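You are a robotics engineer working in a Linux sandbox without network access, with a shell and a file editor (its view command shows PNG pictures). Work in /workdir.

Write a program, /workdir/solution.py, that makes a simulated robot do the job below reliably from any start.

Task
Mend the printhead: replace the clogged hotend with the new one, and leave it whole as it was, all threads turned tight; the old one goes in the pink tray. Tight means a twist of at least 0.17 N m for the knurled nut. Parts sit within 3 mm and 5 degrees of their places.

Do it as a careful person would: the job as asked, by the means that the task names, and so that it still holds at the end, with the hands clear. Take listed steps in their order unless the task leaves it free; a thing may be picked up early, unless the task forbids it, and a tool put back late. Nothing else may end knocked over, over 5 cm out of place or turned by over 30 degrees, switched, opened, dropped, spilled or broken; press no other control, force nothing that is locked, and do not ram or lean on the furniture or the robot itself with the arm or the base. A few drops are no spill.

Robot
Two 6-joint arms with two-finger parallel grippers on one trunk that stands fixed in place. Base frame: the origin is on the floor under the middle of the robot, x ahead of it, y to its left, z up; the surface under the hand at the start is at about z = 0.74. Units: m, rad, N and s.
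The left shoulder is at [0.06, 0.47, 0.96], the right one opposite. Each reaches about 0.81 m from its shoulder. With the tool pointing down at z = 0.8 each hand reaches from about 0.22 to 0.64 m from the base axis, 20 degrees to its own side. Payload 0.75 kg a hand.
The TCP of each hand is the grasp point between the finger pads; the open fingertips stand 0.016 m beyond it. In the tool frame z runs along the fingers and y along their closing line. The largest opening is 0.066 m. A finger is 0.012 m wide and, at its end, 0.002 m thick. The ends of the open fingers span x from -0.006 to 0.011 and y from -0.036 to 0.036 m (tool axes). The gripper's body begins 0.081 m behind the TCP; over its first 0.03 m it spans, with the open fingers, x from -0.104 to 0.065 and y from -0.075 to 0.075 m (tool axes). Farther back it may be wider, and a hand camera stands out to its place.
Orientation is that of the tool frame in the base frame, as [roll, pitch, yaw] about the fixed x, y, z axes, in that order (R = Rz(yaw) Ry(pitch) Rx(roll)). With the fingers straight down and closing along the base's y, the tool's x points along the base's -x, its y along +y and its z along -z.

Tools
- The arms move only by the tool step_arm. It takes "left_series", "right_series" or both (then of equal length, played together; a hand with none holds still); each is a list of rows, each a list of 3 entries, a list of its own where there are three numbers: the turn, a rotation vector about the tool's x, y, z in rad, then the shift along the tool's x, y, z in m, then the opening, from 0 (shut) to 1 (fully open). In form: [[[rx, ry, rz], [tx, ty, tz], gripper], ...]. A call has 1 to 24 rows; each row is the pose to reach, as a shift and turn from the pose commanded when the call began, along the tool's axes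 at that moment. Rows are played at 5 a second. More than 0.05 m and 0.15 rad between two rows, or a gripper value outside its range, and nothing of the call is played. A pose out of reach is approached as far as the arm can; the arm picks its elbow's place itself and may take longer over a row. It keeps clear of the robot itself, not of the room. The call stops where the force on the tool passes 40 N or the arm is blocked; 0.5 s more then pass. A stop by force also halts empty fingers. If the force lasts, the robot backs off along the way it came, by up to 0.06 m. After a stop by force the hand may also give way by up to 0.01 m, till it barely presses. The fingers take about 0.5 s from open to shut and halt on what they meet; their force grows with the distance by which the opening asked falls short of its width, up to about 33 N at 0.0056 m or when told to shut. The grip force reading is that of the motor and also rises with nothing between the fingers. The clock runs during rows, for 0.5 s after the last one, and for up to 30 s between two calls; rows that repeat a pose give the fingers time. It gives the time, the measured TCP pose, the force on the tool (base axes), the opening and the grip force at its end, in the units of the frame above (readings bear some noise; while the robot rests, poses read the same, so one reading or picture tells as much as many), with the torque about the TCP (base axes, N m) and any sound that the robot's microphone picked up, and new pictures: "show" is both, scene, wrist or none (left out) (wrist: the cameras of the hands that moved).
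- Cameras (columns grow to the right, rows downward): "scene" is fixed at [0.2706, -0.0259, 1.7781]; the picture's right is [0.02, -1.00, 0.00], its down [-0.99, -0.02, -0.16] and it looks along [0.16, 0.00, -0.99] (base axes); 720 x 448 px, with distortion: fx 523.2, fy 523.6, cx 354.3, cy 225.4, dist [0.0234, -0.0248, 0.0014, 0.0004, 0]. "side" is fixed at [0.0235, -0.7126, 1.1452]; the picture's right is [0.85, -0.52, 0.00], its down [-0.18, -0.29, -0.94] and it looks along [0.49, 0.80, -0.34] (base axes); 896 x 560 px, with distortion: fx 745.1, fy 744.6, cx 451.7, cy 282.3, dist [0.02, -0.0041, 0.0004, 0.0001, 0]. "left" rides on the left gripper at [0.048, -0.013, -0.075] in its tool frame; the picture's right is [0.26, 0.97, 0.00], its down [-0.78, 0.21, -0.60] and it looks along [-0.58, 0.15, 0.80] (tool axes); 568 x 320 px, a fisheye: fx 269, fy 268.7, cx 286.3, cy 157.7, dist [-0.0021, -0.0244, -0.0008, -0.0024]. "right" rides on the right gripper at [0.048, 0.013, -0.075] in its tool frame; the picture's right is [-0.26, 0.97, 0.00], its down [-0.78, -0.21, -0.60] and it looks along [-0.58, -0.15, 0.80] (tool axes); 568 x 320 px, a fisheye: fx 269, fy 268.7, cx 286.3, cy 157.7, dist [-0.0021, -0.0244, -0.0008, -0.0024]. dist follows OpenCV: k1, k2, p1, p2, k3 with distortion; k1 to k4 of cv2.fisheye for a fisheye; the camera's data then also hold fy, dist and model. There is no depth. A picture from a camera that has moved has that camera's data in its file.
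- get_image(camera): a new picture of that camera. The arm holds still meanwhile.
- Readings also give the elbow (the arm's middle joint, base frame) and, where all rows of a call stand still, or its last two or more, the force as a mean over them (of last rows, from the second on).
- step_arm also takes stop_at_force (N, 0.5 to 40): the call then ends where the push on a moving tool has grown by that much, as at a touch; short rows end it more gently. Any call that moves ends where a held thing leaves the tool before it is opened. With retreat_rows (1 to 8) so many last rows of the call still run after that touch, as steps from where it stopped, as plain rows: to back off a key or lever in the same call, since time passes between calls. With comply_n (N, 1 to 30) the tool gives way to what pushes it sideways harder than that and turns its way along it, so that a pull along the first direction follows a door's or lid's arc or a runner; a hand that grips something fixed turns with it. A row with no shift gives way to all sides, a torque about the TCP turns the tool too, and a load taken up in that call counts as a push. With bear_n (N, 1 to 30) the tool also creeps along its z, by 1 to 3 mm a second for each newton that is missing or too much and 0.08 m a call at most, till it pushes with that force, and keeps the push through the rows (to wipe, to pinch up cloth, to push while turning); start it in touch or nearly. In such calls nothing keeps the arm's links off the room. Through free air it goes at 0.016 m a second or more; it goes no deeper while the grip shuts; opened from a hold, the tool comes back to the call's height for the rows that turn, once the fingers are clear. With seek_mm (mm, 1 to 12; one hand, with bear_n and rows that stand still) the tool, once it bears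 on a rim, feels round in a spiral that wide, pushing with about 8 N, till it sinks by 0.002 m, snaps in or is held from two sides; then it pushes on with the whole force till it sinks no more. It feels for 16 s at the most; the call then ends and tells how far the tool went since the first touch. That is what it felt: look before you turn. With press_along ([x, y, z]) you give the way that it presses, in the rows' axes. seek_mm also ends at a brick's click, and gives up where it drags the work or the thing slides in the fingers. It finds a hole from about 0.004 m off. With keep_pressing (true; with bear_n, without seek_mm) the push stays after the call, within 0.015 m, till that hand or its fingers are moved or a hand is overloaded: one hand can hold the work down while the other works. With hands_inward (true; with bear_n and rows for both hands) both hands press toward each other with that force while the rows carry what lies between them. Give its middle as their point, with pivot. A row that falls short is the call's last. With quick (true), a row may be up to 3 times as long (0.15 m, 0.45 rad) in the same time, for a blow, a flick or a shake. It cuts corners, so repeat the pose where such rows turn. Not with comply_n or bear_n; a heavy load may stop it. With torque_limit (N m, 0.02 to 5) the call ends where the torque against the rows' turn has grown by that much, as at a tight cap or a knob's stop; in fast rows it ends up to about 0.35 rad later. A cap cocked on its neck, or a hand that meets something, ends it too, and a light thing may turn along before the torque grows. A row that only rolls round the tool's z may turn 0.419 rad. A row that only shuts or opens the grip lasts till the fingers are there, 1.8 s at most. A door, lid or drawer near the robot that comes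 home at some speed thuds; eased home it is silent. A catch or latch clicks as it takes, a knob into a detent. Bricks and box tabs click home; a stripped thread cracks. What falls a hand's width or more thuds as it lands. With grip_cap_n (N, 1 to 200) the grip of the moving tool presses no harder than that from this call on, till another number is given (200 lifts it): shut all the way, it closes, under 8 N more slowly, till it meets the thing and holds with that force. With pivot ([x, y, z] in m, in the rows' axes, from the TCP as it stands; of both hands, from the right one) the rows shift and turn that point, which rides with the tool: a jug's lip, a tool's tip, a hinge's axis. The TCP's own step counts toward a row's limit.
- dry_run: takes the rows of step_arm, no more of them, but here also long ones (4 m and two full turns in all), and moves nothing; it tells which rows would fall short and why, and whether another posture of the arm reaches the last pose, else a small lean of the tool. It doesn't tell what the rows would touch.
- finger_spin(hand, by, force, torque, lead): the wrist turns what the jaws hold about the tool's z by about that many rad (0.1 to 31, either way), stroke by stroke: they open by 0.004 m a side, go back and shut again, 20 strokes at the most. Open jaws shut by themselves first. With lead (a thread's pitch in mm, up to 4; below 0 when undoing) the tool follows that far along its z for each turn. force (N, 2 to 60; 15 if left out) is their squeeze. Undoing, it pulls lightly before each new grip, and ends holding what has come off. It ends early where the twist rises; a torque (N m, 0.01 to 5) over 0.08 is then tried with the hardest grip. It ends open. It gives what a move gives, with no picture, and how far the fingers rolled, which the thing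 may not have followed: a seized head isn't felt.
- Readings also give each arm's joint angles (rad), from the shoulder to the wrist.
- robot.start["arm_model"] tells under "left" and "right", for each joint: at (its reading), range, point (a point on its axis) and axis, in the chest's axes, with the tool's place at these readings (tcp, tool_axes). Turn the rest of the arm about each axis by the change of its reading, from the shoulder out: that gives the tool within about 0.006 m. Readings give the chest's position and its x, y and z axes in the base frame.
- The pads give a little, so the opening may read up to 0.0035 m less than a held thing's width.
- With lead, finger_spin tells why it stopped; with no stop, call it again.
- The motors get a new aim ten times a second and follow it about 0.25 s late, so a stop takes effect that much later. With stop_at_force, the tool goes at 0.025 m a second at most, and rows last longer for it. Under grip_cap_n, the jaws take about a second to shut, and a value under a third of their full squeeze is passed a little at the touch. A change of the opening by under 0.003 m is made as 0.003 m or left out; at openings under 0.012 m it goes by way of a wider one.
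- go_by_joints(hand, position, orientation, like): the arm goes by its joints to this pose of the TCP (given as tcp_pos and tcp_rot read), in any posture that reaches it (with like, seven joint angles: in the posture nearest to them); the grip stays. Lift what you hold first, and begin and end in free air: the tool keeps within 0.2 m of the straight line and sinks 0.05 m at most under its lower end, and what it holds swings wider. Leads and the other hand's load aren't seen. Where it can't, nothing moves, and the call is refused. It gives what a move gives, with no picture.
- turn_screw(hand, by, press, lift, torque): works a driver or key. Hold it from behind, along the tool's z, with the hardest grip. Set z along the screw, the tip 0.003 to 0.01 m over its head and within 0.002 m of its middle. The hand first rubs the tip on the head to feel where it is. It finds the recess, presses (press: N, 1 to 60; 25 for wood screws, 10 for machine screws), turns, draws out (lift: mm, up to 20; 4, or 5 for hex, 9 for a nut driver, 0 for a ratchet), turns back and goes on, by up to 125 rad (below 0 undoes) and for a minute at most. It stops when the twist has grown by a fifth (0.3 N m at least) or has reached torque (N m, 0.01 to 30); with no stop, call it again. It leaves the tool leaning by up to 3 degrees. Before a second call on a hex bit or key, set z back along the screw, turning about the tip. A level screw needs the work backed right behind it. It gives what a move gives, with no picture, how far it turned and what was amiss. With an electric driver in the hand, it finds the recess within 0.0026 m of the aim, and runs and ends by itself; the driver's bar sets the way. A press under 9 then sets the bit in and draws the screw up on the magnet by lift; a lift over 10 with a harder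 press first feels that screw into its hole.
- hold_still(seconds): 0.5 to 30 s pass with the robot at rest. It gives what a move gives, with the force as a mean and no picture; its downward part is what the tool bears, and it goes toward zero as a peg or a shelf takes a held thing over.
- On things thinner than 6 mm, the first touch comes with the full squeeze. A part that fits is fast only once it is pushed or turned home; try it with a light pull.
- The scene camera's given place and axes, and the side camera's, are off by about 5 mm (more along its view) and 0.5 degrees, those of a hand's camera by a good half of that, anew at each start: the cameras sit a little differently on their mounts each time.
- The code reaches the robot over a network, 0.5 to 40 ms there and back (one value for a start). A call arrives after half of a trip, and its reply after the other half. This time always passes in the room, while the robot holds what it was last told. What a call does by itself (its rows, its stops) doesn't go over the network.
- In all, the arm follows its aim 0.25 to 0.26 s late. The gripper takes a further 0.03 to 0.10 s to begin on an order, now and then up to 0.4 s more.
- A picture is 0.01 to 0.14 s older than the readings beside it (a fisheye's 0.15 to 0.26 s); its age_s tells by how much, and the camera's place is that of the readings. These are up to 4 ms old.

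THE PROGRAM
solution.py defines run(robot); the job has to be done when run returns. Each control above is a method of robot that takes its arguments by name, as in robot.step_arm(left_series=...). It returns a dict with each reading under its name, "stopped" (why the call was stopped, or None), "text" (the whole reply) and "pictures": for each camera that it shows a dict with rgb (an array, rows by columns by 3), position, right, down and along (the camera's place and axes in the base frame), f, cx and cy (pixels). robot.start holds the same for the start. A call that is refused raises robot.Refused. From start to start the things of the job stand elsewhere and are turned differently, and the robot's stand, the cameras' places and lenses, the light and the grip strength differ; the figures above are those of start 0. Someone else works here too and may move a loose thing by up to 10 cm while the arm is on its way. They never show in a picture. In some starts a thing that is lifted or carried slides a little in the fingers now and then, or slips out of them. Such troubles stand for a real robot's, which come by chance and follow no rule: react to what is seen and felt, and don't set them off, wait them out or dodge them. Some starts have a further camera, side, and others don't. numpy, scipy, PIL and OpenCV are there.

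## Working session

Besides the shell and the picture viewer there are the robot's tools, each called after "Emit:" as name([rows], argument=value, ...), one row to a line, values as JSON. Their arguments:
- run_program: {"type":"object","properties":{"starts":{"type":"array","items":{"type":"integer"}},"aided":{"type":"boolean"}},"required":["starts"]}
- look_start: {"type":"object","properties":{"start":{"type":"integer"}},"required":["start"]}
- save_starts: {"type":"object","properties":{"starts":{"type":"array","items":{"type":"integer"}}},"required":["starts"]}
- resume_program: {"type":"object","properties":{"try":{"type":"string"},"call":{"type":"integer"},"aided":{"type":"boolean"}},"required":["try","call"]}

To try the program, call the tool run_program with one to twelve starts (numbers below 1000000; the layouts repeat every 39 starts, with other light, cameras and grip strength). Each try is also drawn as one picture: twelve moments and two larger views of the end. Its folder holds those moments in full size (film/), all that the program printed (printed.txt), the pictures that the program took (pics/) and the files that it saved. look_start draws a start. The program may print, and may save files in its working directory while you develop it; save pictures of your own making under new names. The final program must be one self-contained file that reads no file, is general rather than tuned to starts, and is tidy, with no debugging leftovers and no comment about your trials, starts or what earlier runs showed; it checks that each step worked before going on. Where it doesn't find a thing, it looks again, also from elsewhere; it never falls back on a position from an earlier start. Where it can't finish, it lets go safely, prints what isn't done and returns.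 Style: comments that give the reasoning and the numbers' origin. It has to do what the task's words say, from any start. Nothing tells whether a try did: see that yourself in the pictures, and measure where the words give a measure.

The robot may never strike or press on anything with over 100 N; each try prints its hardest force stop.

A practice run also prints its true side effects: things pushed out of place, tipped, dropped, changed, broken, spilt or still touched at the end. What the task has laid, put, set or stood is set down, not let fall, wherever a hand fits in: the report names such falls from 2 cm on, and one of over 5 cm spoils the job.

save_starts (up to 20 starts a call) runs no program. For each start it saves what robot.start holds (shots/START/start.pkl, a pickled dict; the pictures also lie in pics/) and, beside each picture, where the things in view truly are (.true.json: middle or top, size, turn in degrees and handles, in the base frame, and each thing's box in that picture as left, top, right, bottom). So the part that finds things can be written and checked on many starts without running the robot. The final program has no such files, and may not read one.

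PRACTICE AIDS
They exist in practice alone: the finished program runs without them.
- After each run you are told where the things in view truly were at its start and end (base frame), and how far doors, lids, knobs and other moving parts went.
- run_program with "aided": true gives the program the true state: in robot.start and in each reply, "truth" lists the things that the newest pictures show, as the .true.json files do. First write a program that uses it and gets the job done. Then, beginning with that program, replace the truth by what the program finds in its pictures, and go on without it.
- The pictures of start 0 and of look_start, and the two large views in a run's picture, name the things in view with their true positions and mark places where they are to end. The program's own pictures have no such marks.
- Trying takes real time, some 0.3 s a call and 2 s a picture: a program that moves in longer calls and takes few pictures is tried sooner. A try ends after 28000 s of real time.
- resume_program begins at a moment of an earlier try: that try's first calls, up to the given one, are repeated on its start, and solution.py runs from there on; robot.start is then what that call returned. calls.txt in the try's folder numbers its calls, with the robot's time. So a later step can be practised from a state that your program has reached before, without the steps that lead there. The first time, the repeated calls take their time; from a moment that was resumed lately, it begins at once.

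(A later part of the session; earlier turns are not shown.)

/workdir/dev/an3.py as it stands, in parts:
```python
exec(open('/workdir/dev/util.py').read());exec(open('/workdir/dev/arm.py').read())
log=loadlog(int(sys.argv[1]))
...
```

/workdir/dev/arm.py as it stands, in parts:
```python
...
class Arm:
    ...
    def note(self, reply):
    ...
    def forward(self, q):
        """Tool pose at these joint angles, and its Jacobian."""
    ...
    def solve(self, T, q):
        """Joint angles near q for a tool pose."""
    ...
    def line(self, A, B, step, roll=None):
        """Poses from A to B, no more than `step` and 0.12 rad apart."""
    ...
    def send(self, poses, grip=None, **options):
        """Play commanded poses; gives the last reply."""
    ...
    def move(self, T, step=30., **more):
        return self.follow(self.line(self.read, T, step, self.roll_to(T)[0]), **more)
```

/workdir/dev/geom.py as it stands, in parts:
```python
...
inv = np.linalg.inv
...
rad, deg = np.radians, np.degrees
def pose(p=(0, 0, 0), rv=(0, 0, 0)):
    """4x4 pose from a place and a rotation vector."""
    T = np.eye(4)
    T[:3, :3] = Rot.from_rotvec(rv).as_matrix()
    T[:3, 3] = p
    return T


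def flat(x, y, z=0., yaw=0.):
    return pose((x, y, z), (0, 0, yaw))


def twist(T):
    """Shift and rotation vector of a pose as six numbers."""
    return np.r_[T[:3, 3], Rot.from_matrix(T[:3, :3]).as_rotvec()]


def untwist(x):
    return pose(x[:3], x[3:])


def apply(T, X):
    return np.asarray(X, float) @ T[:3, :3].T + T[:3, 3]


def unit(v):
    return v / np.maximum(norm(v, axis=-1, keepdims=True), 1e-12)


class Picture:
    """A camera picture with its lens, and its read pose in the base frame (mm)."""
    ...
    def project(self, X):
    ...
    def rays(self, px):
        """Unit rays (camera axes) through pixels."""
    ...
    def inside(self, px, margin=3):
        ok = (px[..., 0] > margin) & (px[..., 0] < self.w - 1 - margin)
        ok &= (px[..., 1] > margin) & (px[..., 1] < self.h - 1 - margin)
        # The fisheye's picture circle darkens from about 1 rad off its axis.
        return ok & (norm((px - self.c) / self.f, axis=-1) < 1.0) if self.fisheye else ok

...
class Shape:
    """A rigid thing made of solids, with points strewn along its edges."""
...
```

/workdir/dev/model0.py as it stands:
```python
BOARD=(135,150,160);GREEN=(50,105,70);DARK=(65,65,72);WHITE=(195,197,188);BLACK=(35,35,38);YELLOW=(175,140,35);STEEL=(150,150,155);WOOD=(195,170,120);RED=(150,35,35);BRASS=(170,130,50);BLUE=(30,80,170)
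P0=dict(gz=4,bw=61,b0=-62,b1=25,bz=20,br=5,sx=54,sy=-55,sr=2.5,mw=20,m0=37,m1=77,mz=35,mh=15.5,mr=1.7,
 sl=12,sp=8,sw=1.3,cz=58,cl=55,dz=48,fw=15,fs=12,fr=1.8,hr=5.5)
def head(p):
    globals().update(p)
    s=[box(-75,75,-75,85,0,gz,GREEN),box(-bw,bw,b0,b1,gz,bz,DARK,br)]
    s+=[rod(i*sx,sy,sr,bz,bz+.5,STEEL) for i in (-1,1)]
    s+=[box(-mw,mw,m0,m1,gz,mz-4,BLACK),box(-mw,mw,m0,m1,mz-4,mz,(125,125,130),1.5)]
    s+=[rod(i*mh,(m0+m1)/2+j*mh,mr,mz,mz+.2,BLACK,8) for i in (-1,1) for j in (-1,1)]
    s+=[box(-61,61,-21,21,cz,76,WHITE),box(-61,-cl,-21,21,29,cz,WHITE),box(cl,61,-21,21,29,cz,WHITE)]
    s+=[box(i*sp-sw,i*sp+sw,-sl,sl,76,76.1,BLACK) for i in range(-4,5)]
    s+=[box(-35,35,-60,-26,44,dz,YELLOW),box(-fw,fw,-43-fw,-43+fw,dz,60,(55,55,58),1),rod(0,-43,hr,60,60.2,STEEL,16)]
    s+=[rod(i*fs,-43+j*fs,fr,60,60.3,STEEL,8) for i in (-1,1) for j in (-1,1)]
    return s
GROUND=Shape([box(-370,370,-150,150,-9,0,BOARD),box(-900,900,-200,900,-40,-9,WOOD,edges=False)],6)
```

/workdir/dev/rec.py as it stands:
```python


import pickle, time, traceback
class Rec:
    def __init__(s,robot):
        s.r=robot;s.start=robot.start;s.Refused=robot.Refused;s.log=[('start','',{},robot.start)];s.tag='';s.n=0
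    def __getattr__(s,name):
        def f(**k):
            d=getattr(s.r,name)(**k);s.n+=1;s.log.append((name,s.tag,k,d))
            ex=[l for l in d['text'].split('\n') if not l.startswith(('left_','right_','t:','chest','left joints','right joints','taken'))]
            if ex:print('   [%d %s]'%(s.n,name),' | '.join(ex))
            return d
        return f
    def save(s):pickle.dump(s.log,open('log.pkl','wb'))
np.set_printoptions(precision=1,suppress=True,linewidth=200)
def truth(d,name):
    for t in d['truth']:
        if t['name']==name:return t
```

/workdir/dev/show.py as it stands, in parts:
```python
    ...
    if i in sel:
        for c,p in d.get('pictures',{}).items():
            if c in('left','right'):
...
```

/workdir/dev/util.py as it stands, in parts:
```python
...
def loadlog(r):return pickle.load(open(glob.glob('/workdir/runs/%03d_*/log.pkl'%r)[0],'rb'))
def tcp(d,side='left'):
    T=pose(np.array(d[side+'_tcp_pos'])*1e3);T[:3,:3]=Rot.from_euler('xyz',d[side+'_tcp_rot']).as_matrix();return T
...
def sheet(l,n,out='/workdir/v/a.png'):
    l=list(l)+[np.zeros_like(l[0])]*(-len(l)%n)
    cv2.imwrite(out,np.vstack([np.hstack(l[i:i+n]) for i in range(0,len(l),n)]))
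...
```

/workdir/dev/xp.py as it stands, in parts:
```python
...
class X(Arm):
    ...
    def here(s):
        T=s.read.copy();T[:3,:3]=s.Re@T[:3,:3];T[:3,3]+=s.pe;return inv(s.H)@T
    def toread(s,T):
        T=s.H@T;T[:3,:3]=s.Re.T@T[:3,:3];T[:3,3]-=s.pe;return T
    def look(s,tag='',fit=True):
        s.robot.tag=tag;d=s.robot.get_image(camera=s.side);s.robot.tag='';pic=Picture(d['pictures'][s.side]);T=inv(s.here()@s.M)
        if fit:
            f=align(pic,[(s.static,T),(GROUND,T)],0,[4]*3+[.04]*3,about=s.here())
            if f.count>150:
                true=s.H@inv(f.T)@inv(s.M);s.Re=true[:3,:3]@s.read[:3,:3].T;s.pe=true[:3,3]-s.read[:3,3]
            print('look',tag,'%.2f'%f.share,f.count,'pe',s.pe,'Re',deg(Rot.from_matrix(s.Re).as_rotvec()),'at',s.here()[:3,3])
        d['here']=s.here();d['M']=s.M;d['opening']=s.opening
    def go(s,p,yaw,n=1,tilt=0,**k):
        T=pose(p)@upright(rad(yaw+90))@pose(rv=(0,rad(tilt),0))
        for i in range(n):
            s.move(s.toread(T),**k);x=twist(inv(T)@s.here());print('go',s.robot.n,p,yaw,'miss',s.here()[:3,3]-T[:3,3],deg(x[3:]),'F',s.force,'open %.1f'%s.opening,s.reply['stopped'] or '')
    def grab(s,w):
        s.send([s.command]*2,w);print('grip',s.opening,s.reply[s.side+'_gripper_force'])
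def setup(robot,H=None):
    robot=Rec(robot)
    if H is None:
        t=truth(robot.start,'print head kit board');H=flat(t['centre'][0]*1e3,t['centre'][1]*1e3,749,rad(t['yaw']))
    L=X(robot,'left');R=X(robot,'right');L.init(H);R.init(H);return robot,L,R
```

Emit:
run_program(starts=[8], aided=true)

```text
start 8: the program ran to its end; ended at 23 s after 25 calls; force stops 1, the hardest at 40 N; side effects: head cover is still touched; picture: runs/007_start8/film.png
truly, at the start (base frame, m): printhead middle [0.423, 0.156, 0.781], turned -89.0 degrees; new hotend middle [0.329, 0.262, 0.757], turned -101.0 degrees; fan duct middle [0.375, 0.155, 0.801], turned -89.0 degrees; head cover middle [0.418, 0.156, 0.802], turned -89.0 degrees; clogged hotend middle [0.4, 0.156, 0.785], turned -89.0 degrees; pink tray top [0.343, -0.116, 0.753], turned -89.0 degrees; scrap tray middle [0.343, -0.116, 0.759], turned -89.0 degrees; print head kit board middle [0.418, 0.156, 0.748], turned -89.0 degrees; print head leaflet middle [0.731, 0.223, 0.873], turned -86.0 degrees
truly, at the end (base frame, m): printhead middle [0.407, 0.172, 0.807], turned -89.0 degrees; new hotend middle [0.329, 0.262, 0.757], turned -101.0 degrees; fan duct middle [0.362, 0.169, 0.832], turned -89.0 degrees; head cover middle [0.405, 0.17, 0.827], turned -89.0 degrees; clogged hotend middle [0.385, 0.171, 0.813], turned -89.0 degrees; pink tray top [0.343, -0.116, 0.753], turned -89.0 degrees; print head kit board middle [0.418, 0.156, 0.748], turned -89.0 degrees; scrap tray middle [0.343, -0.116, 0.759], turned -89.0 degrees; print head leaflet middle [0.731, 0.223, 0.873], turned -86.0 degrees
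go 2 [0, 0, 110] 90 miss [2.8 1.9 1.6] [ 0.5  0.8 -0.2] F [-3.2  2.4  2. ] open 66.0 
go 3 [0, 0, 110] 90 miss [-2.1 -1.6 -1.4] [-0.4 -0.5  0.5] F [ 1.4 -1.3  2.5] open 66.0 
look all 0.85 1312 pe [-2.8 -1.7  0.9] Re [-1.4  0.3  3.2] at [ -0.5  -4.4 109.5]
go 5 [0, 0, 110] 90 miss [-0.2  1.3  1.4] [ 0.2 -0.2  0.2] F [-8.9  8.4  0.2] open 66.0 
look all 0.85 1322 pe [-3.1 -1.3  0.4] Re [-1.5  0.4  3.3] at [ -0.6   1.1 110.9]
go 7 [0, 0, 77] 90 miss [-0.3 -0.4 -1. ] [ 0.  -0.  -0.3] F [ 1.4 -1.5  4.5] open 66.0 
go 8 [0, 0, 77] 90 miss [-0.1 -0.2 -0.1] [-0.  -0.1  0. ] F [-7.7  7.1 -0.5] open 66.0 
look all 0.75 1114 pe [-2.9 -1.3 -0.1] Re [-1.5  0.2  3.3] at [-0.1 -0.  76.4]
go 10 [0, 0, 77] 90 miss [0.5 0.7 0.7] [ 0.1 -0.1  0. ] F [-7.8  6.5  0. ] open 66.0 
look all 0.78 1178 pe [-3.  -1.3  0.2] Re [-1.5  0.3  3.2] at [ 0.6  0.6 78. ]
grip 40.800000000000004 32.8
look held cover 0.72 1025 pe [-3.6 -1.1  0.2] Re [-1.5  0.3  3.2] at [ 0.6 -2.  77.9]
8 [418.2 157.8 827.1] [ -1.2   1.3 -15. ] 14.7
look pull 0.38 358 pe [-0.2 -4.1  1.3] Re [0.6 1.  3.7] at [ 2.3 -0.1 79.4]
12 [415.8 160.4 828.7] [ -2.7   2.3 -18. ] 16.3
look pull 0.30 283 pe [ 2.4 -3.8 -0.1] Re [-1.4  0.6  5.4] at [-0.6  0.2 79.6]
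16 [413.5 163.3 831.5] [ -0.2  -0.7 -23.5] 17.9
look pull 0.30 289 pe [ 4.4 -6.7 -2.7] Re [-2.3 -0.7  5.2] at [-0.6 -0.1 79.8]
20 [413.  164.6 836.4] [  8.2  -5.7 -28.3] 19.6
look pull 0.29 277 pe [ 5.1 -7.8 -7.5] Re [-3.1 -1.3  5.1] at [-0.7  0.2 79.9]
   [22 step_arm] stops so far: 1, the hardest at 40 N | stopped in row 5 (left hand): the force on the tool passed its limit at 40 N (the readings are from after the stop); the commanded pose is now the measured one
24 [410.3 167.2 840.4] [ -0.6  -0.5 -10.6] 21.3
look pull 0.24 213 pe [  7.8 -16.1  -4.2] Re [ 1.1 -1.2  4.2] at [ 4.9  0.  87.2]
   [24 step_arm] stops so far: 1, the hardest at 40 N
27 [409.2 167.9 852.4] [ -2.2   2.4 -21.5] 22.9
look pull 0.19 174 pe [ 13.8 -21.8  -6. ] Re [3.2 2.3 3.5] at [10.   4.8 97.4]
```

```bash
cd /workdir; python3 - <<'E'
exec(open('/workdir/dev/util.py').read())
ims=[]
for s in range(39):
    d=pickle.load(open(f'shots/{s}/start.pkl','rb'));p=Picture(d['pictures']['side'])
    for side in ('left','right'):
        T=inv(p.read)@tcp(d,side);c=p.project(apply(T,[-30,0,-90]));sc=p.f[0]/T[2,3]
        if p.inside(c,150*sc) and sc>.8:
            im=(255*(p.rgb[:,:,::-1]/255.)**.55).astype(np.uint8);k=1.25/sc
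            M=np.array([[k,0,210-k*c[0]],[0,k,200-k*c[1]]]);im=cv2.warpAffine(im,M,(420,400),flags=cv2.INTER_CUBIC)
            f=lambda X:tuple((p.project(apply(T,X))*k+M[:,2]).astype(int).tolist())
            for x in range(-200,101,50):cv2.line(im,f([x,0,-200]),f([x,0,0]),(0,200,255),1)
            for z in range(-200,1,50):cv2.line(im,f([-200,0,z]),f([100,0,z]),(0,200,255),1)
            a=abs(unit(T[:3,3])@T[:3,1]);cv2.putText(im,'%d %s %.2f'%(s,side,a),(2,12),0,.5,(0,0,255));ims.append((a,im))
ims.sort(key=lambda x:-x[0]);print(len(ims));sheet([i for a,i in ims[:3]+ims[-3:]],3)
E
```

```text
3
```

View /workdir/v/a.png

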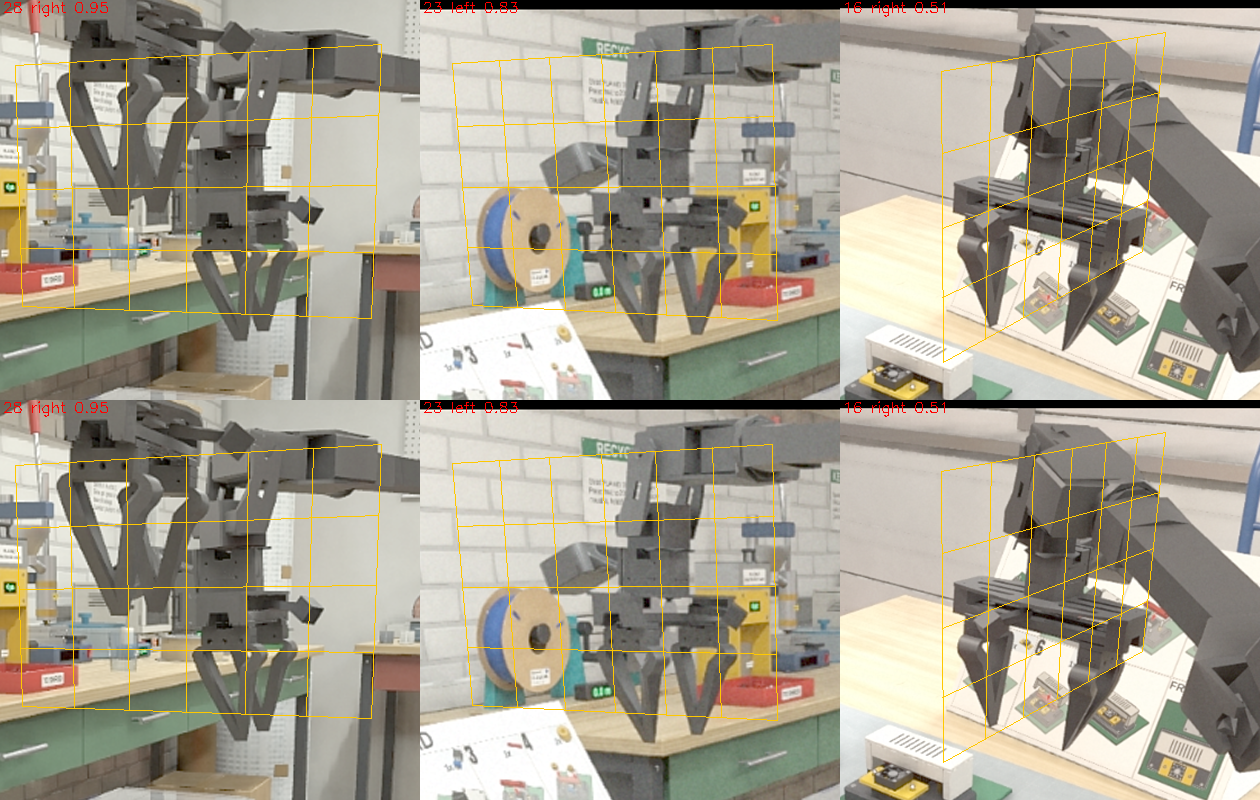

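```bash
cd /workdir; cat >> dev/xp.py <<'E'
def lean(p,az,tilt,roll):
    "tip at p, tool coming from azimuth az (deg, head frame), tilt from vertical; roll 0: camera underneath"
    return pose(p)@flat(0,0,0,rad(az))@pose(rv=(0,rad(tilt),0))@np.diag([1.,-1,-1,1])@flat(0,0,0,rad(roll))@pose((0,0,-16))
def goT(s,T,n=1,**k):
    for i in range(n):
        s.move(s.toread(T),**k);x=twist(inv(T)@s.here());print('go',s.side,s.robot.n,T[:3,3],'miss',s.here()[:3,3]-T[:3,3],deg(x[3:]),'F',s.force,'open %.1f'%s.opening,s.reply['stopped'] or '')
KJ=np.array([200,200,200,45,45,12.])
def push(s,F,at=(0,0,16),n=5,C0=None):
    "command offset for a force F (base axes) at a point of the tool"
    T,J=s.forward(s.q);r=T[:3,:3]@np.array(at,float)/1e3;tau=J.T@np.r_[np.array(F)/1e3,np.cross(r,F)/200]
    dq=tau/KJ;dq=dq+s.sag+s.play*np.clip(dq/rad(.5),-1,1)
    C=s.forward(s.q+dq)[0]@inv(T)@s.read
    s.send(s.line(s.command,C,5)+[C]);tau2=s.forward(s.q)[1].T@np.r_[s.force/1e3,np.array(s.reply[s.side+'_wrist_torque'])/200]
    print('push',s.robot.n,F,'dq',deg(s.solve(s.command,s.q)-s.q),'tau',tau2,'want',tau,'F',s.force,s.reply[s.side+'_wrist_torque'],'tip',apply(s.here(),at))
E
cat > dev/e6.py <<'E'
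def run(robot):
    robot,L,R=setup(robot)
    try:
        L.go([-200,0,200],90)
        goT(R,lean([70,-50,90],-30,45,-90),2,grip=0);R.look('r');print('cam',(R.here()@R.M)[:3,3],deg(R.q))
        goT(R,lean([49,-38,45],-30,45,-90),2);R.look('r');goT(R,lean([49,-38,33],-30,45,-90),2);R.look('r')
        goT(R,lean([49,-38,25],-30,45,-90),1,step=3,free=False);R.look('r')
        for f in (5,10,15,20,20):
            push(R,[0,0,-f]);R.look('press')
        L.go([-20,0,130],90,2,tilt=-25);L.look('all');L.go([0,0,100],90,1,tilt=-25);L.look('all')
        L.go([0,0,77],90,2,step=10,tilt=-25);L.look('all');L.go([0,0,77],90,1,tilt=-25);L.look('all')
        L.grab(0);L.look('held cover');L.static=Shape(BASE+DUCT);L.look('s',False) ;robot.get_image(camera='side')
        for f in (5,10,14,18,22,26,30):
            push(L,[0,0,f],(0,0,8));L.look('pull');R.note(L.reply);print('   R',R.force,apply(R.here(),[0,0,16]))
            if L.here()[2,3]>84 or L.reply['stopped']:break
    finally: robot.save()
E
cat dev/geom.py dev/track.py dev/arm.py dev/rec.py dev/model0.py dev/xp.py dev/e6.py > solution.py
```

```text
(no output)
```

Emit:
run_program(starts=[8], aided=true)

```text
start 8: the program ran to its end; ended at 37 s after 41 calls; force stops 0; side effects: head base is still touched; head cover is still touched; picture: runs/008_start8/film.png
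truly, at the start (base frame, m): printhead middle [0.423, 0.156, 0.781], turned -89.0 degrees; new hotend middle [0.329, 0.262, 0.757], turned -101.0 degrees; fan duct middle [0.375, 0.155, 0.801], turned -89.0 degrees; head cover middle [0.418, 0.156, 0.802], turned -89.0 degrees; clogged hotend middle [0.4, 0.156, 0.785], turned -89.0 degrees; pink tray top [0.343, -0.116, 0.753], turned -89.0 degrees; scrap tray middle [0.343, -0.116, 0.759], turned -89.0 degrees; print head kit board middle [0.418, 0.156, 0.748], turned -89.0 degrees; print head leaflet middle [0.731, 0.223, 0.873], turned -86.0 degrees
truly, at the end (base frame, m): printhead middle [0.422, 0.155, 0.781], turned -89.0 degrees; new hotend middle [0.329, 0.262, 0.757], turned -101.0 degrees; clamp bar middle [0.417, 0.155, 0.798], turned -89.0 degrees; fan duct middle [0.374, 0.154, 0.801], turned -89.0 degrees; knurled nut middle [0.417, 0.189, 0.81], turned -89.0 degrees; head cover middle [0.421, 0.154, 0.814], turned -89.0 degrees; clogged hotend middle [0.399, 0.155, 0.785], turned -89.0 degrees; print head kit board middle [0.417, 0.156, 0.748], turned -89.0 degrees; scrap tray middle [0.343, -0.116, 0.759], turned -89.0 degrees; print head leaflet middle [0.731, 0.223, 0.873], turned -86.0 degrees
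85 pe [ 3.6 -7.8  4.4] Re [ 3.4  3.3 -3. ] at [ 56.5 -43.4  38.4]
push 18 [0, 0, -15] dq [0.  3.5 2.3 0.2 1.9 0.1] tau [ -0.1 -15.5  -9.4  -0.2  -3.7  -0. ] want [ 0.  10.   5.9  0.1  2.2  0. ] F [ 0.4 -0.1 22.6] [0.65, -0.31, 0.12] tip [ 47.4 -37.3  27.6]
look press 0.32 280 pe [ 3.1 -7.3  3.8] Re [ 3.7  3.6 -2.8] at [ 56.7 -43.6  38.3]
push 20 [0, 0, -20] dq [0.1 4.5 2.8 0.  2.9 0.2] tau [  0.2 -19.9 -14.   -0.3  -5.7  -0. ] want [ 0.  13.3  7.9  0.2  2.9  0. ] F [ 4.3  8.1 26.6] [0.79, -0.41, 0.1] tip [ 47.8 -37.6  26.9]
look press 0.31 272 pe [ 2.8 -6.6  3.7] Re [ 3.9  3.5 -2.5] at [ 56.7 -43.6  38.2]
push 22 [0, 0, -20] dq [0.  4.4 2.9 0.2 2.8 0.2] tau [  0.  -20.3 -14.   -0.2  -5.6   0.1] want [ 0.  13.3  7.9  0.2  2.8  0. ] F [ 3.9  7.2 27.6] [0.83, -0.25, 0.02] tip [ 47.5 -38.   27. ]
look press 0.30 258 pe [ 2.7 -6.6  3.7] Re [ 3.8  3.7 -2.4] at [ 57.1 -43.7  38.4]
go 24 [-20, 0, 130] 90 miss [ 1.1 -0.6  0.8] [ 0.3  0.  -0.1] F [-10.8  10.4  -0.4] open 66.0 
go 25 [-20, 0, 130] 90 miss [0.1 1.1 0.8] [ 0.  -0.2 -0.1] F [-10.4  10.8  -0.6] open 66.0 
look all 0.96 692 pe [-4.2 -0.2 -1. ] Re [-1.4 -0.4  2.7] at [-19.7  -3.  129.8]
go 27 [0, 0, 100] 90 miss [-2.5  2.4 -0.3] [-0.2 -0.4  0.4] F [-11.9  13.4   0.5] open 66.0 
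look all 0.90 1048 pe [-4.3  0.1 -1.2] Re [-1.6 -0.5  2.6] at [-2.8  2.2 99.5]
go 29 [0, 0, 77] 90 miss [-4.9  5.5  5.7] [0.3 0.1 1.7] F [ 0.2  4.3 12.2] open 66.0 
go 30 [0, 0, 77] 90 miss [-4.9  6.4  3. ] [ 0.3 -0.1  2.5] F [-10.8  17.1  10.7] open 66.0 
look all 0.84 957 pe [-4.5  0.2 -1. ] Re [-1.6 -0.3  2.9] at [-5.1  6.2 80.2]
go 32 [0, 0, 77] 90 miss [-5.8  6.5  2.3] [-0.  -0.1  2.3] F [ 2.   4.7 12. ] open 66.0 
look all 0.83 932 pe [-4.5  0.  -1.1] Re [-1.7 -0.5  2.8] at [-5.7  6.5 79.2]
grip 41.6 32.3
look held cover 0.81 867 pe [-4.8 -0.1 -0.8] Re [-1.7 -0.6  2.7] at [-5.8 -1.4 78.1]
push 38 [0, 0, 5] dq [ 0.1 -2.   0.1 -0.6  0.2  0.3] tau [-0.2  5.8  3.7  1.  -0.9 -0. ] want [ 0.  -2.3 -1.  -0.3  0.4 -0. ] F [ -5.4   6.1 -12.9] [-1.22, -0.69, -0.38] tip [-8.9 -1.9 71. ]
look pull 0.42 272 pe [-5.   0.6 -1.5] Re [ 0.1 -0.3  1.9] at [-6.1 -1.9 77.5]
   R [ 0.6  0.5 32.2] [ 48.6 -38.6  26.6]
   [40 step_arm] heard: pop
push 40 [0, 0, 10] dq [-0.  -1.6  0.1 -0.1 -0.1  0.2] tau [-0.3  2.3  0.6  0.3 -1.   0. ] want [ 0.  -4.7 -2.1 -0.6  0.8 -0. ] F [ 1.5 -0.5 -5.8] [-0.33, -0.08, -0.02] tip [-8.9  0.7 82.4]
look pull 0.40 238 pe [-4.9 -0.7 -2.4] Re [ 1.7 -0.   1.6] at [-3.9  0.8 88.7]
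   R [ 1.9  4.2 31.1] [ 48.6 -38.6  26.7]
```

```bash
cd /workdir; head -24 runs/008_start8/printed.txt | cut -c1-200; python3 - <<'E'
exec(open('/workdir/dev/util.py').read())
log=loadlog(8);ims=[]
for i in (4,10,23,33,41):ims.append(log[i][3]['pictures']['right' if i<24 else 'left']['rgb'][:,:,::-1])
s=[d for n,t,k,d in log if k.get('camera')=='side'][0]['pictures']['side']['rgb'][:,:,::-1]
ims.append(cv2.resize(s[60:420,140:779],(568,320)));sheet([(255*(i/255.)**.7).astype(np.uint8) for i in ims],2)
E
```

```text
go 1 [-200, 0, 200] 90 miss [1.9 1.6 0.9] [0.4 0.7 0.1] F [-8.   2.4 -0.8] open 66.0 
go right 3 [ 79.8 -55.7 101.3] miss [0.9 0.  2.6] [ 0.3  0.3 -1. ] F [2.6 2.  4.2] open 0.0 
go right 4 [ 79.8 -55.7 101.3] miss [0.3 0.5 3.7] [ 0.  -0.  -0.2] F [ -5.6 -10.7   0.8] open 0.0 
look r 0.66 554 pe [ 3.6 -7.6  4.6] Re [ 3.7  3.1 -3.6] at [ 87.7 -51.7 109.6]
cam [168.6 -43.7 147.4] [ 60.8  38.1  85.1   0.5  11.8 -90.9]
go right 6 [ 58.8 -43.7  56.3] miss [0.2 1.3 4.2] [0.2 0.  0.5] F [-4.1 -9.4  2.8] open 0.0 
go right 7 [ 58.8 -43.7  56.3] miss [-1.7  0.2  3.2] [ 0.6  0.1 -0.5] F [-5.5 -9.5  4.2] open 0.0 
look r 0.41 349 pe [ 4.9 -8.2  5.8] Re [ 3.5  3.9 -3.4] at [ 57.7 -42.2  60.8]
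go right 9 [ 58.8 -43.7  44.3] miss [ 1.1 -0.  -0.4] [-0.  -0.1  0.2] F [1.  1.7 3.6] open 0.0 
go right 10 [ 58.8 -43.7  44.3] miss [-0.2 -0.  -0.2] [-0.   0.   0.3] F [ -3.3 -11.    3.6] open 0.0 
look r 0.32 289 pe [ 4.3 -9.2  6. ] Re [ 3.4  4.7 -3.3] at [ 59.7 -44.3  44.3]
go right 12 [ 58.8 -43.7  36.3] miss [-1.3  0.7  3.5] [0.3 0.1 0.2] F [-3.4 -9.5  6.9] open 0.0 
look r 0.32 285 pe [ 3.8 -8.5  5. ] Re [ 3.3  3.9 -3. ] at [ 56.8 -43.4  38.8]
push 14 [0, 0, -5] dq [ 0.1  1.5  1.1 -0.7  0.5  0.8] tau [ 0.2 -7.3 -3.7 -0.1 -1.5 -0. ] want [0.  3.3 2.  0.  0.7 0. ] F [-1.8 -3.1 11.4] [0.42, -0.18, 0.12] tip [ 47.  -37.2  27.6]
look press 0.35 308 pe [ 3.5 -7.7  4.3] Re [ 3.5  3.2 -2.9] at [ 56.1 -43.3  38.1]
push 16 [0, 0, -10] dq [ 0.1  2.6  1.6 -1.7  1.3  2. ] tau [  0.1 -12.   -6.7  -0.2  -2.6  -0. ] want [0.  6.7 3.9 0.1 1.4 0. ] F [-1.1 -2.1 18.1] [0.5, -0.23, 0.11] tip [ 46.7 -37.6  27.1]
look press 0.33 285 pe [ 3.6 -7.8  4.4] Re [ 3.4  3.3 -3. ] at [ 56.5 -43.4  38.4]
push 18 [0, 0, -15] dq [0.  3.5 2.3 0.2 1.9 0.1] tau [ -0.1 -15.5  -9.4  -0.2  -3.7  -0. ] want [ 0.  10.   5.9  0.1  2.2  0. ] F [ 0.4 -0.1 22.6] [0.65, -0.31, 0.12] tip [ 47.4 -37.3  27.6]
look press 0.32 280 pe [ 3.1 -7.3  3.8] Re [ 3.7  3.6 -2.8] at [ 56.7 -43.6  38.3]
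push 20 [0, 0, -20] dq [0.1 4.5 2.8 0.  2.9 0.2] tau [  0.2 -19.9 -14.   -0.3  -5.7  -0. ] want [ 0.  13.3  7.9  0.2  2.9  0. ] F [ 4.3  8.1 26.6] [0.79, -0.41, 0.1] tip [ 47.8 -37.6  26.9]
look press 0.31 272 pe [ 2.8 -6.6  3.7] Re [ 3.9  3.5 -2.5] at [ 56.7 -43.6  38.2]
push 22 [0, 0, -20] dq [0.  4.4 2.9 0.2 2.8 0.2] tau [  0.  -20.3 -14.   -0.2  -5.6   0.1] want [ 0.  13.3  7.9  0.2  2.8  0. ] F [ 3.9  7.2 27.6] [0.83, -0.25, 0.02] tip [ 47.5 -38.   27. ]
look press 0.30 258 pe [ 2.7 -6.6  3.7] Re [ 3.8  3.7 -2.4] at [ 57.1 -43.7  38.4]
go 24 [-20, 0, 130] 90 miss [ 1.1 -0.6  0.8] [ 0.3  0.  -0.1] F [-10.8  10.4  -0.4] open 66.0 Traceback (most recent call last):
  File "<stdin>", line 3, in <module>
KeyError: 'right'
```

View /workdir/v/a.png

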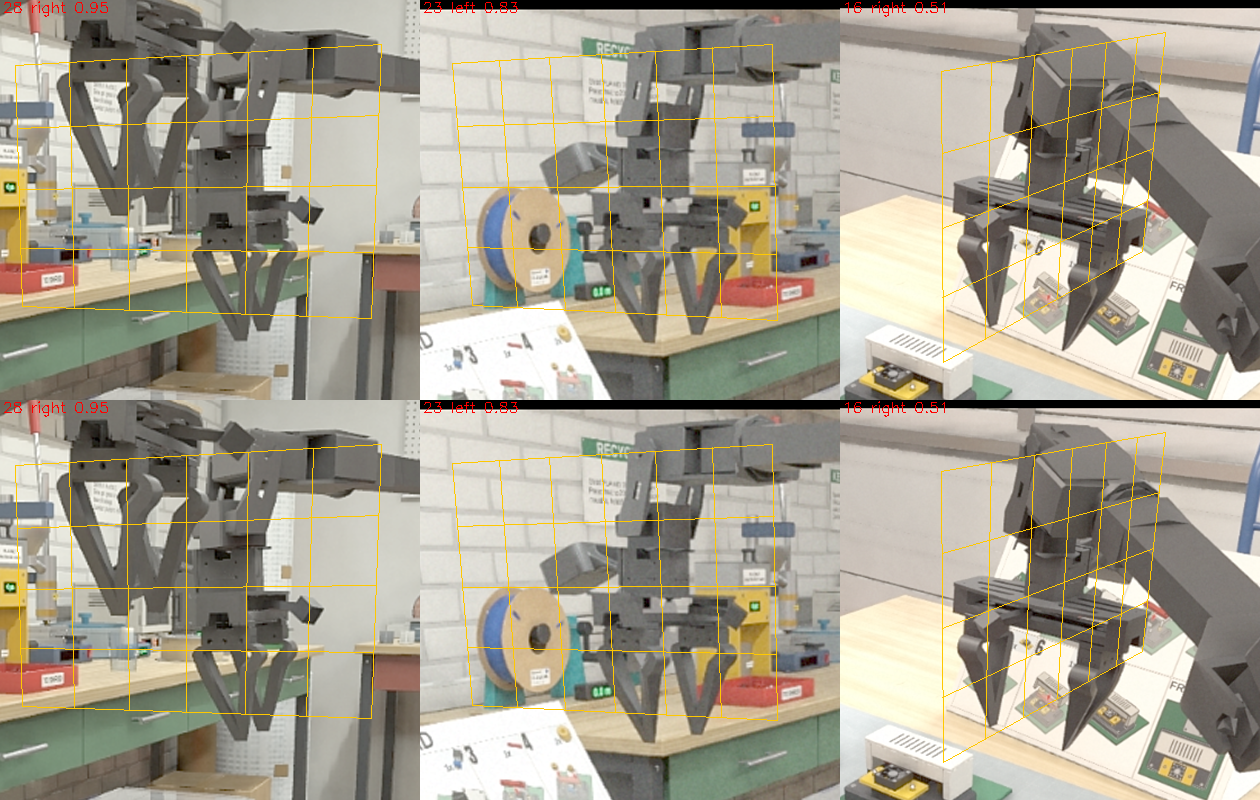

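```bash
cd /workdir; python3 - <<'E'
exec(open('/workdir/dev/util.py').read())
log=loadlog(8);ims=[]
for i in (5,23,33,41):ims.append(list(log[i][3]['pictures'].values())[0]['rgb'][:,:,::-1])
s=[d for n,t,k,d in log if k.get('camera')=='side'][0]['pictures']['side']['rgb'][:,:,::-1]
ims.append(cv2.resize(s[60:420,140:779],(568,320)));f=sorted(glob.glob('runs/008_start8/film/*'));print(f);ims.append(cv2.resize(cv2.imread(f[-1]),(568,320)));sheet([(255*(i/255.)**.7).astype(np.uint8) for i in ims],2)
E
```

```text
['runs/008_start8/film/00_0s.png', 'runs/008_start8/film/01_9s.png', 'runs/008_start8/film/02_9s.png', 'runs/008_start8/film/03_15s.png', 'runs/008_start8/film/04_15s.png', 'runs/008_start8/film/05_21s.png', 'runs/008_start8/film/06_21s.png', 'runs/008_start8/film/07_27s.png', 'runs/008_start8/film/08_27s.png', 'runs/008_start8/film/09_32s.png', 'runs/008_start8/film/10_32s.png', 'runs/008_start8/film/11_37s.png']
```

View /workdir/v/a.png

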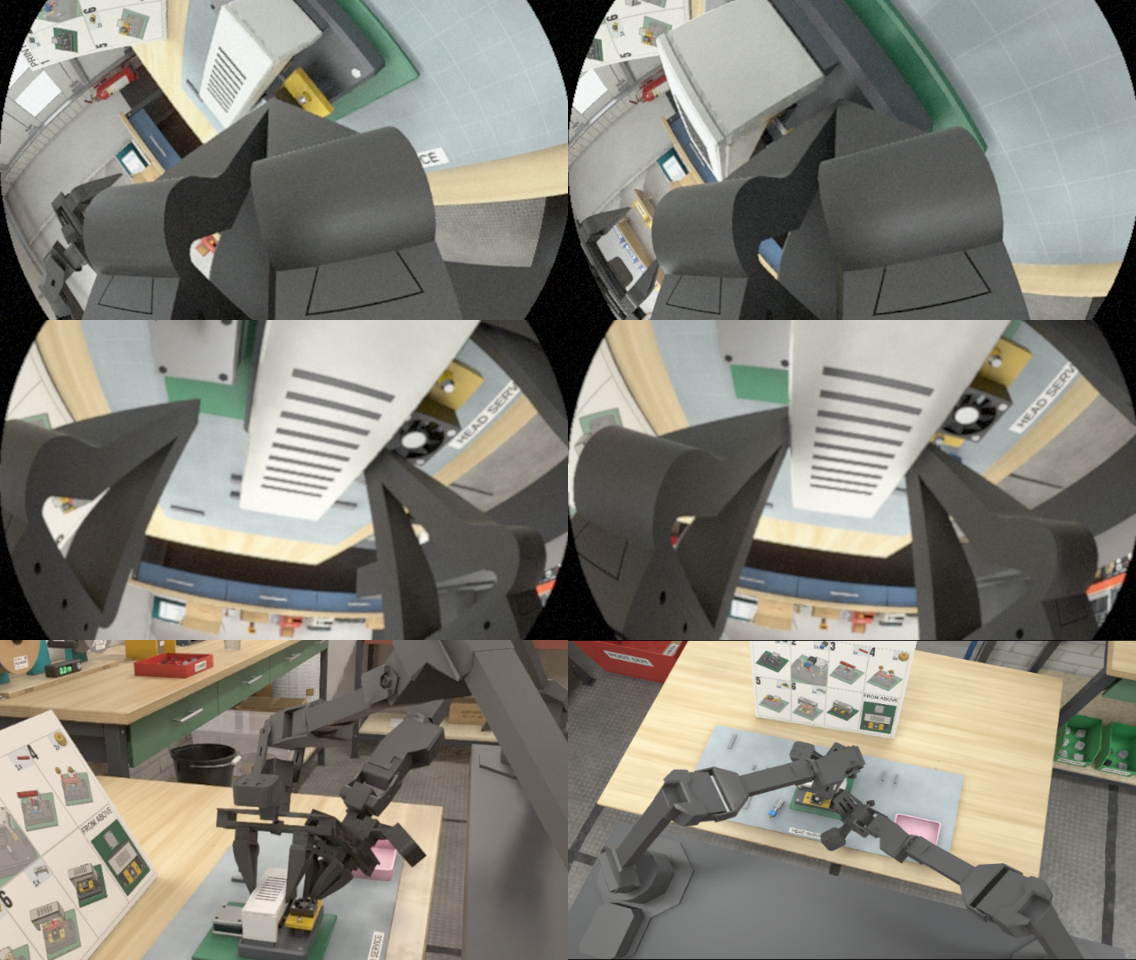

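```bash
cd /workdir; python3 - <<'E'
exec(open('/workdir/dev/util.py').read())
log=loadlog(5);ims=[]
for i in (5,9,13):
    im=log[i][3]['pictures']['left']['rgb'][60:,:,::-1];im=cv2.resize((255*(im/255.)**.45).astype(np.uint8),None,fx=2,fy=2,interpolation=cv2.INTER_CUBIC)
    for x in range(0,568,50):cv2.line(im,(2*x,0),(2*x,8),(0,0,255));cv2.putText(im,str(x),(2*x,20),0,.4,(0,0,255))
    for y in range(100,320,50):cv2.line(im,(0,2*y-120),(8,2*y-120),(0,0,255));cv2.putText(im,str(y),(10,2*y-116),0,.4,(0,0,255))
    ims.append(im)
sheet(ims,1)
E
```

```text
(no output)
```

View /workdir/v/a.png

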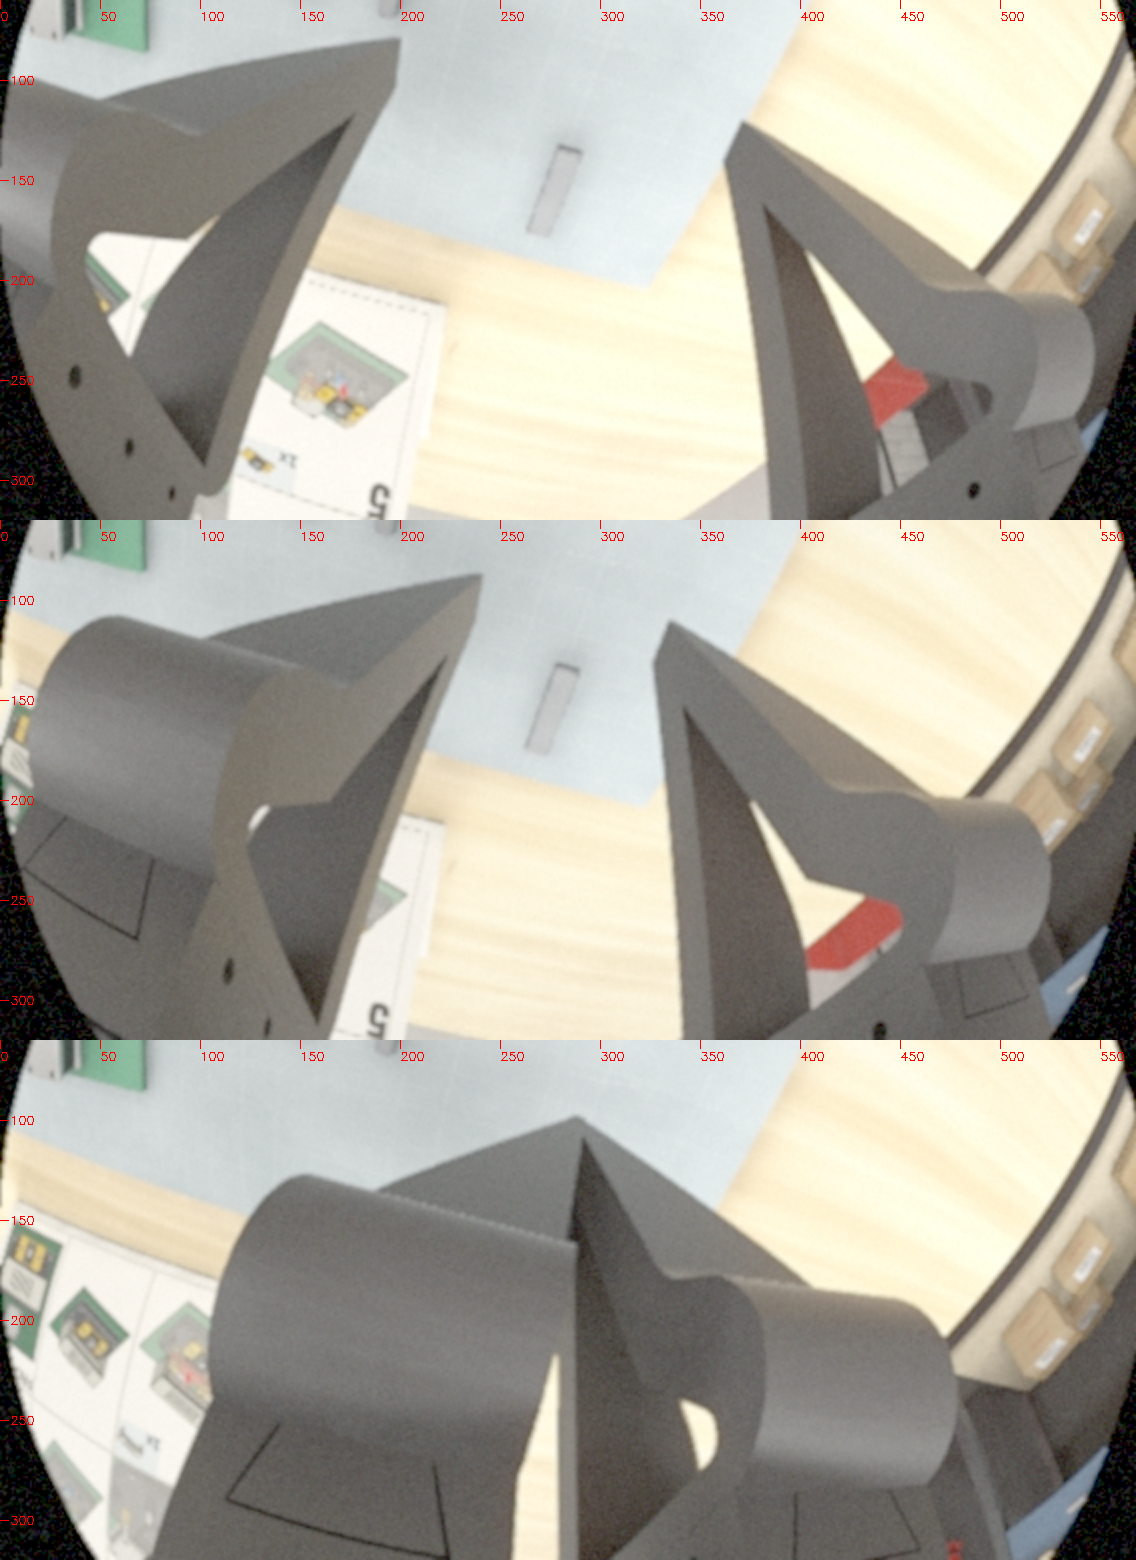

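```bash
cd /workdir; python3 - <<'E'
exec(open('/workdir/dev/util.py').read())
log=loadlog(5);pic=Picture(log[5][3]['pictures']['left'])
Ms=[]
for s in range(39):
    d=pickle.load(open(f'shots/{s}/start.pkl','rb'));Ms.append([twist(inv(tcp(d,k))@Picture(d['pictures'][k]).read) for k in ('left','right')])
Ms=np.array(Ms);np.set_printoptions(precision=4);print(Ms.mean(0),Ms.std(0));np.set_printoptions(precision=1)
M=untwist(Ms[:,0].mean(0))
def tri(obs):
    A=np.zeros((3,3));b=np.zeros(3)
    for (u,v),y in obs:
        r=M[:3,:3]@pic.rays([u,v]);o=M[:3,3]-[0,y,0];P=np.eye(3)-np.outer(r,r);A+=P;b+=P@o
    return np.linalg.solve(A,b)
print('tip near',tri([((200,79),-33),((241,87),-17.5),((288,98),0),((335,111),17.5),((371,121),33)]))
print('tip far',tri([((197,102),-33),((362,140),33),((327,131),17.5)]))
print('V apex R',tri([((381,160),33),((341,152),17.5)]),'L',tri([((177,116),-33),((223,128),-17.5)]))
print('knee R',tri([((465,204),33),((417,195),17.5),((333,178),0)]),'L',tri([((98,127),-33),((172,143),-17.5)]))
print('knuckle in R',tri([((507,275),33),((461,281),17.5),((371,284),0)]),'out',tri([((538,268),33),((513,274),17.5),((461,283),0)]))
print('knuckle L in',tri([((26,203),-33),((107,239),-17.5)]))
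print('inner hole L',tri([((103,294),-33),((160,312),-17.5)]))
print('screw R',tri([((487,305),33),((440,315),17.5)]),'L',tri([((37,248),-33),((114,285),-17.5)]))
print('outer meet L',tri([((50,110),-33),((101,119),-17.5),((187,135),0)]))
E
```

```text
[[ 48.1722 -12.8317 -74.4353  -0.5441  -0.4183   1.2642]
 [ 48.2352  12.8484 -74.5775  -0.4484  -0.5822   1.7595]] [[0.2825 0.3202 0.1604 0.0011 0.0013 0.0009]
 [0.327  0.3133 0.1589 0.0013 0.0012 0.0011]]
tip near [10.2 -1.8 14.2]
tip far [ 1.  -1.7 14.1]
V apex R [ 3.7  0.3 -2.5] L [ 3.5 -3.7 -3.2]
knee R [ 21.9   2.3 -40.9] L [ 20.8  -7.9 -39.1]
knuckle in R [ 21.9   4.8 -60.4] out [ 23.3  20.1 -61.4]
knuckle L in [ 21.3  -9.5 -60.1]
inner hole L [-16.   -8.7 -56. ]
screw R [ 14.    6.  -62.9] L [ 13.6  -9.7 -62.7]
outer meet L [ 21.6 -23.3 -37.6]
```

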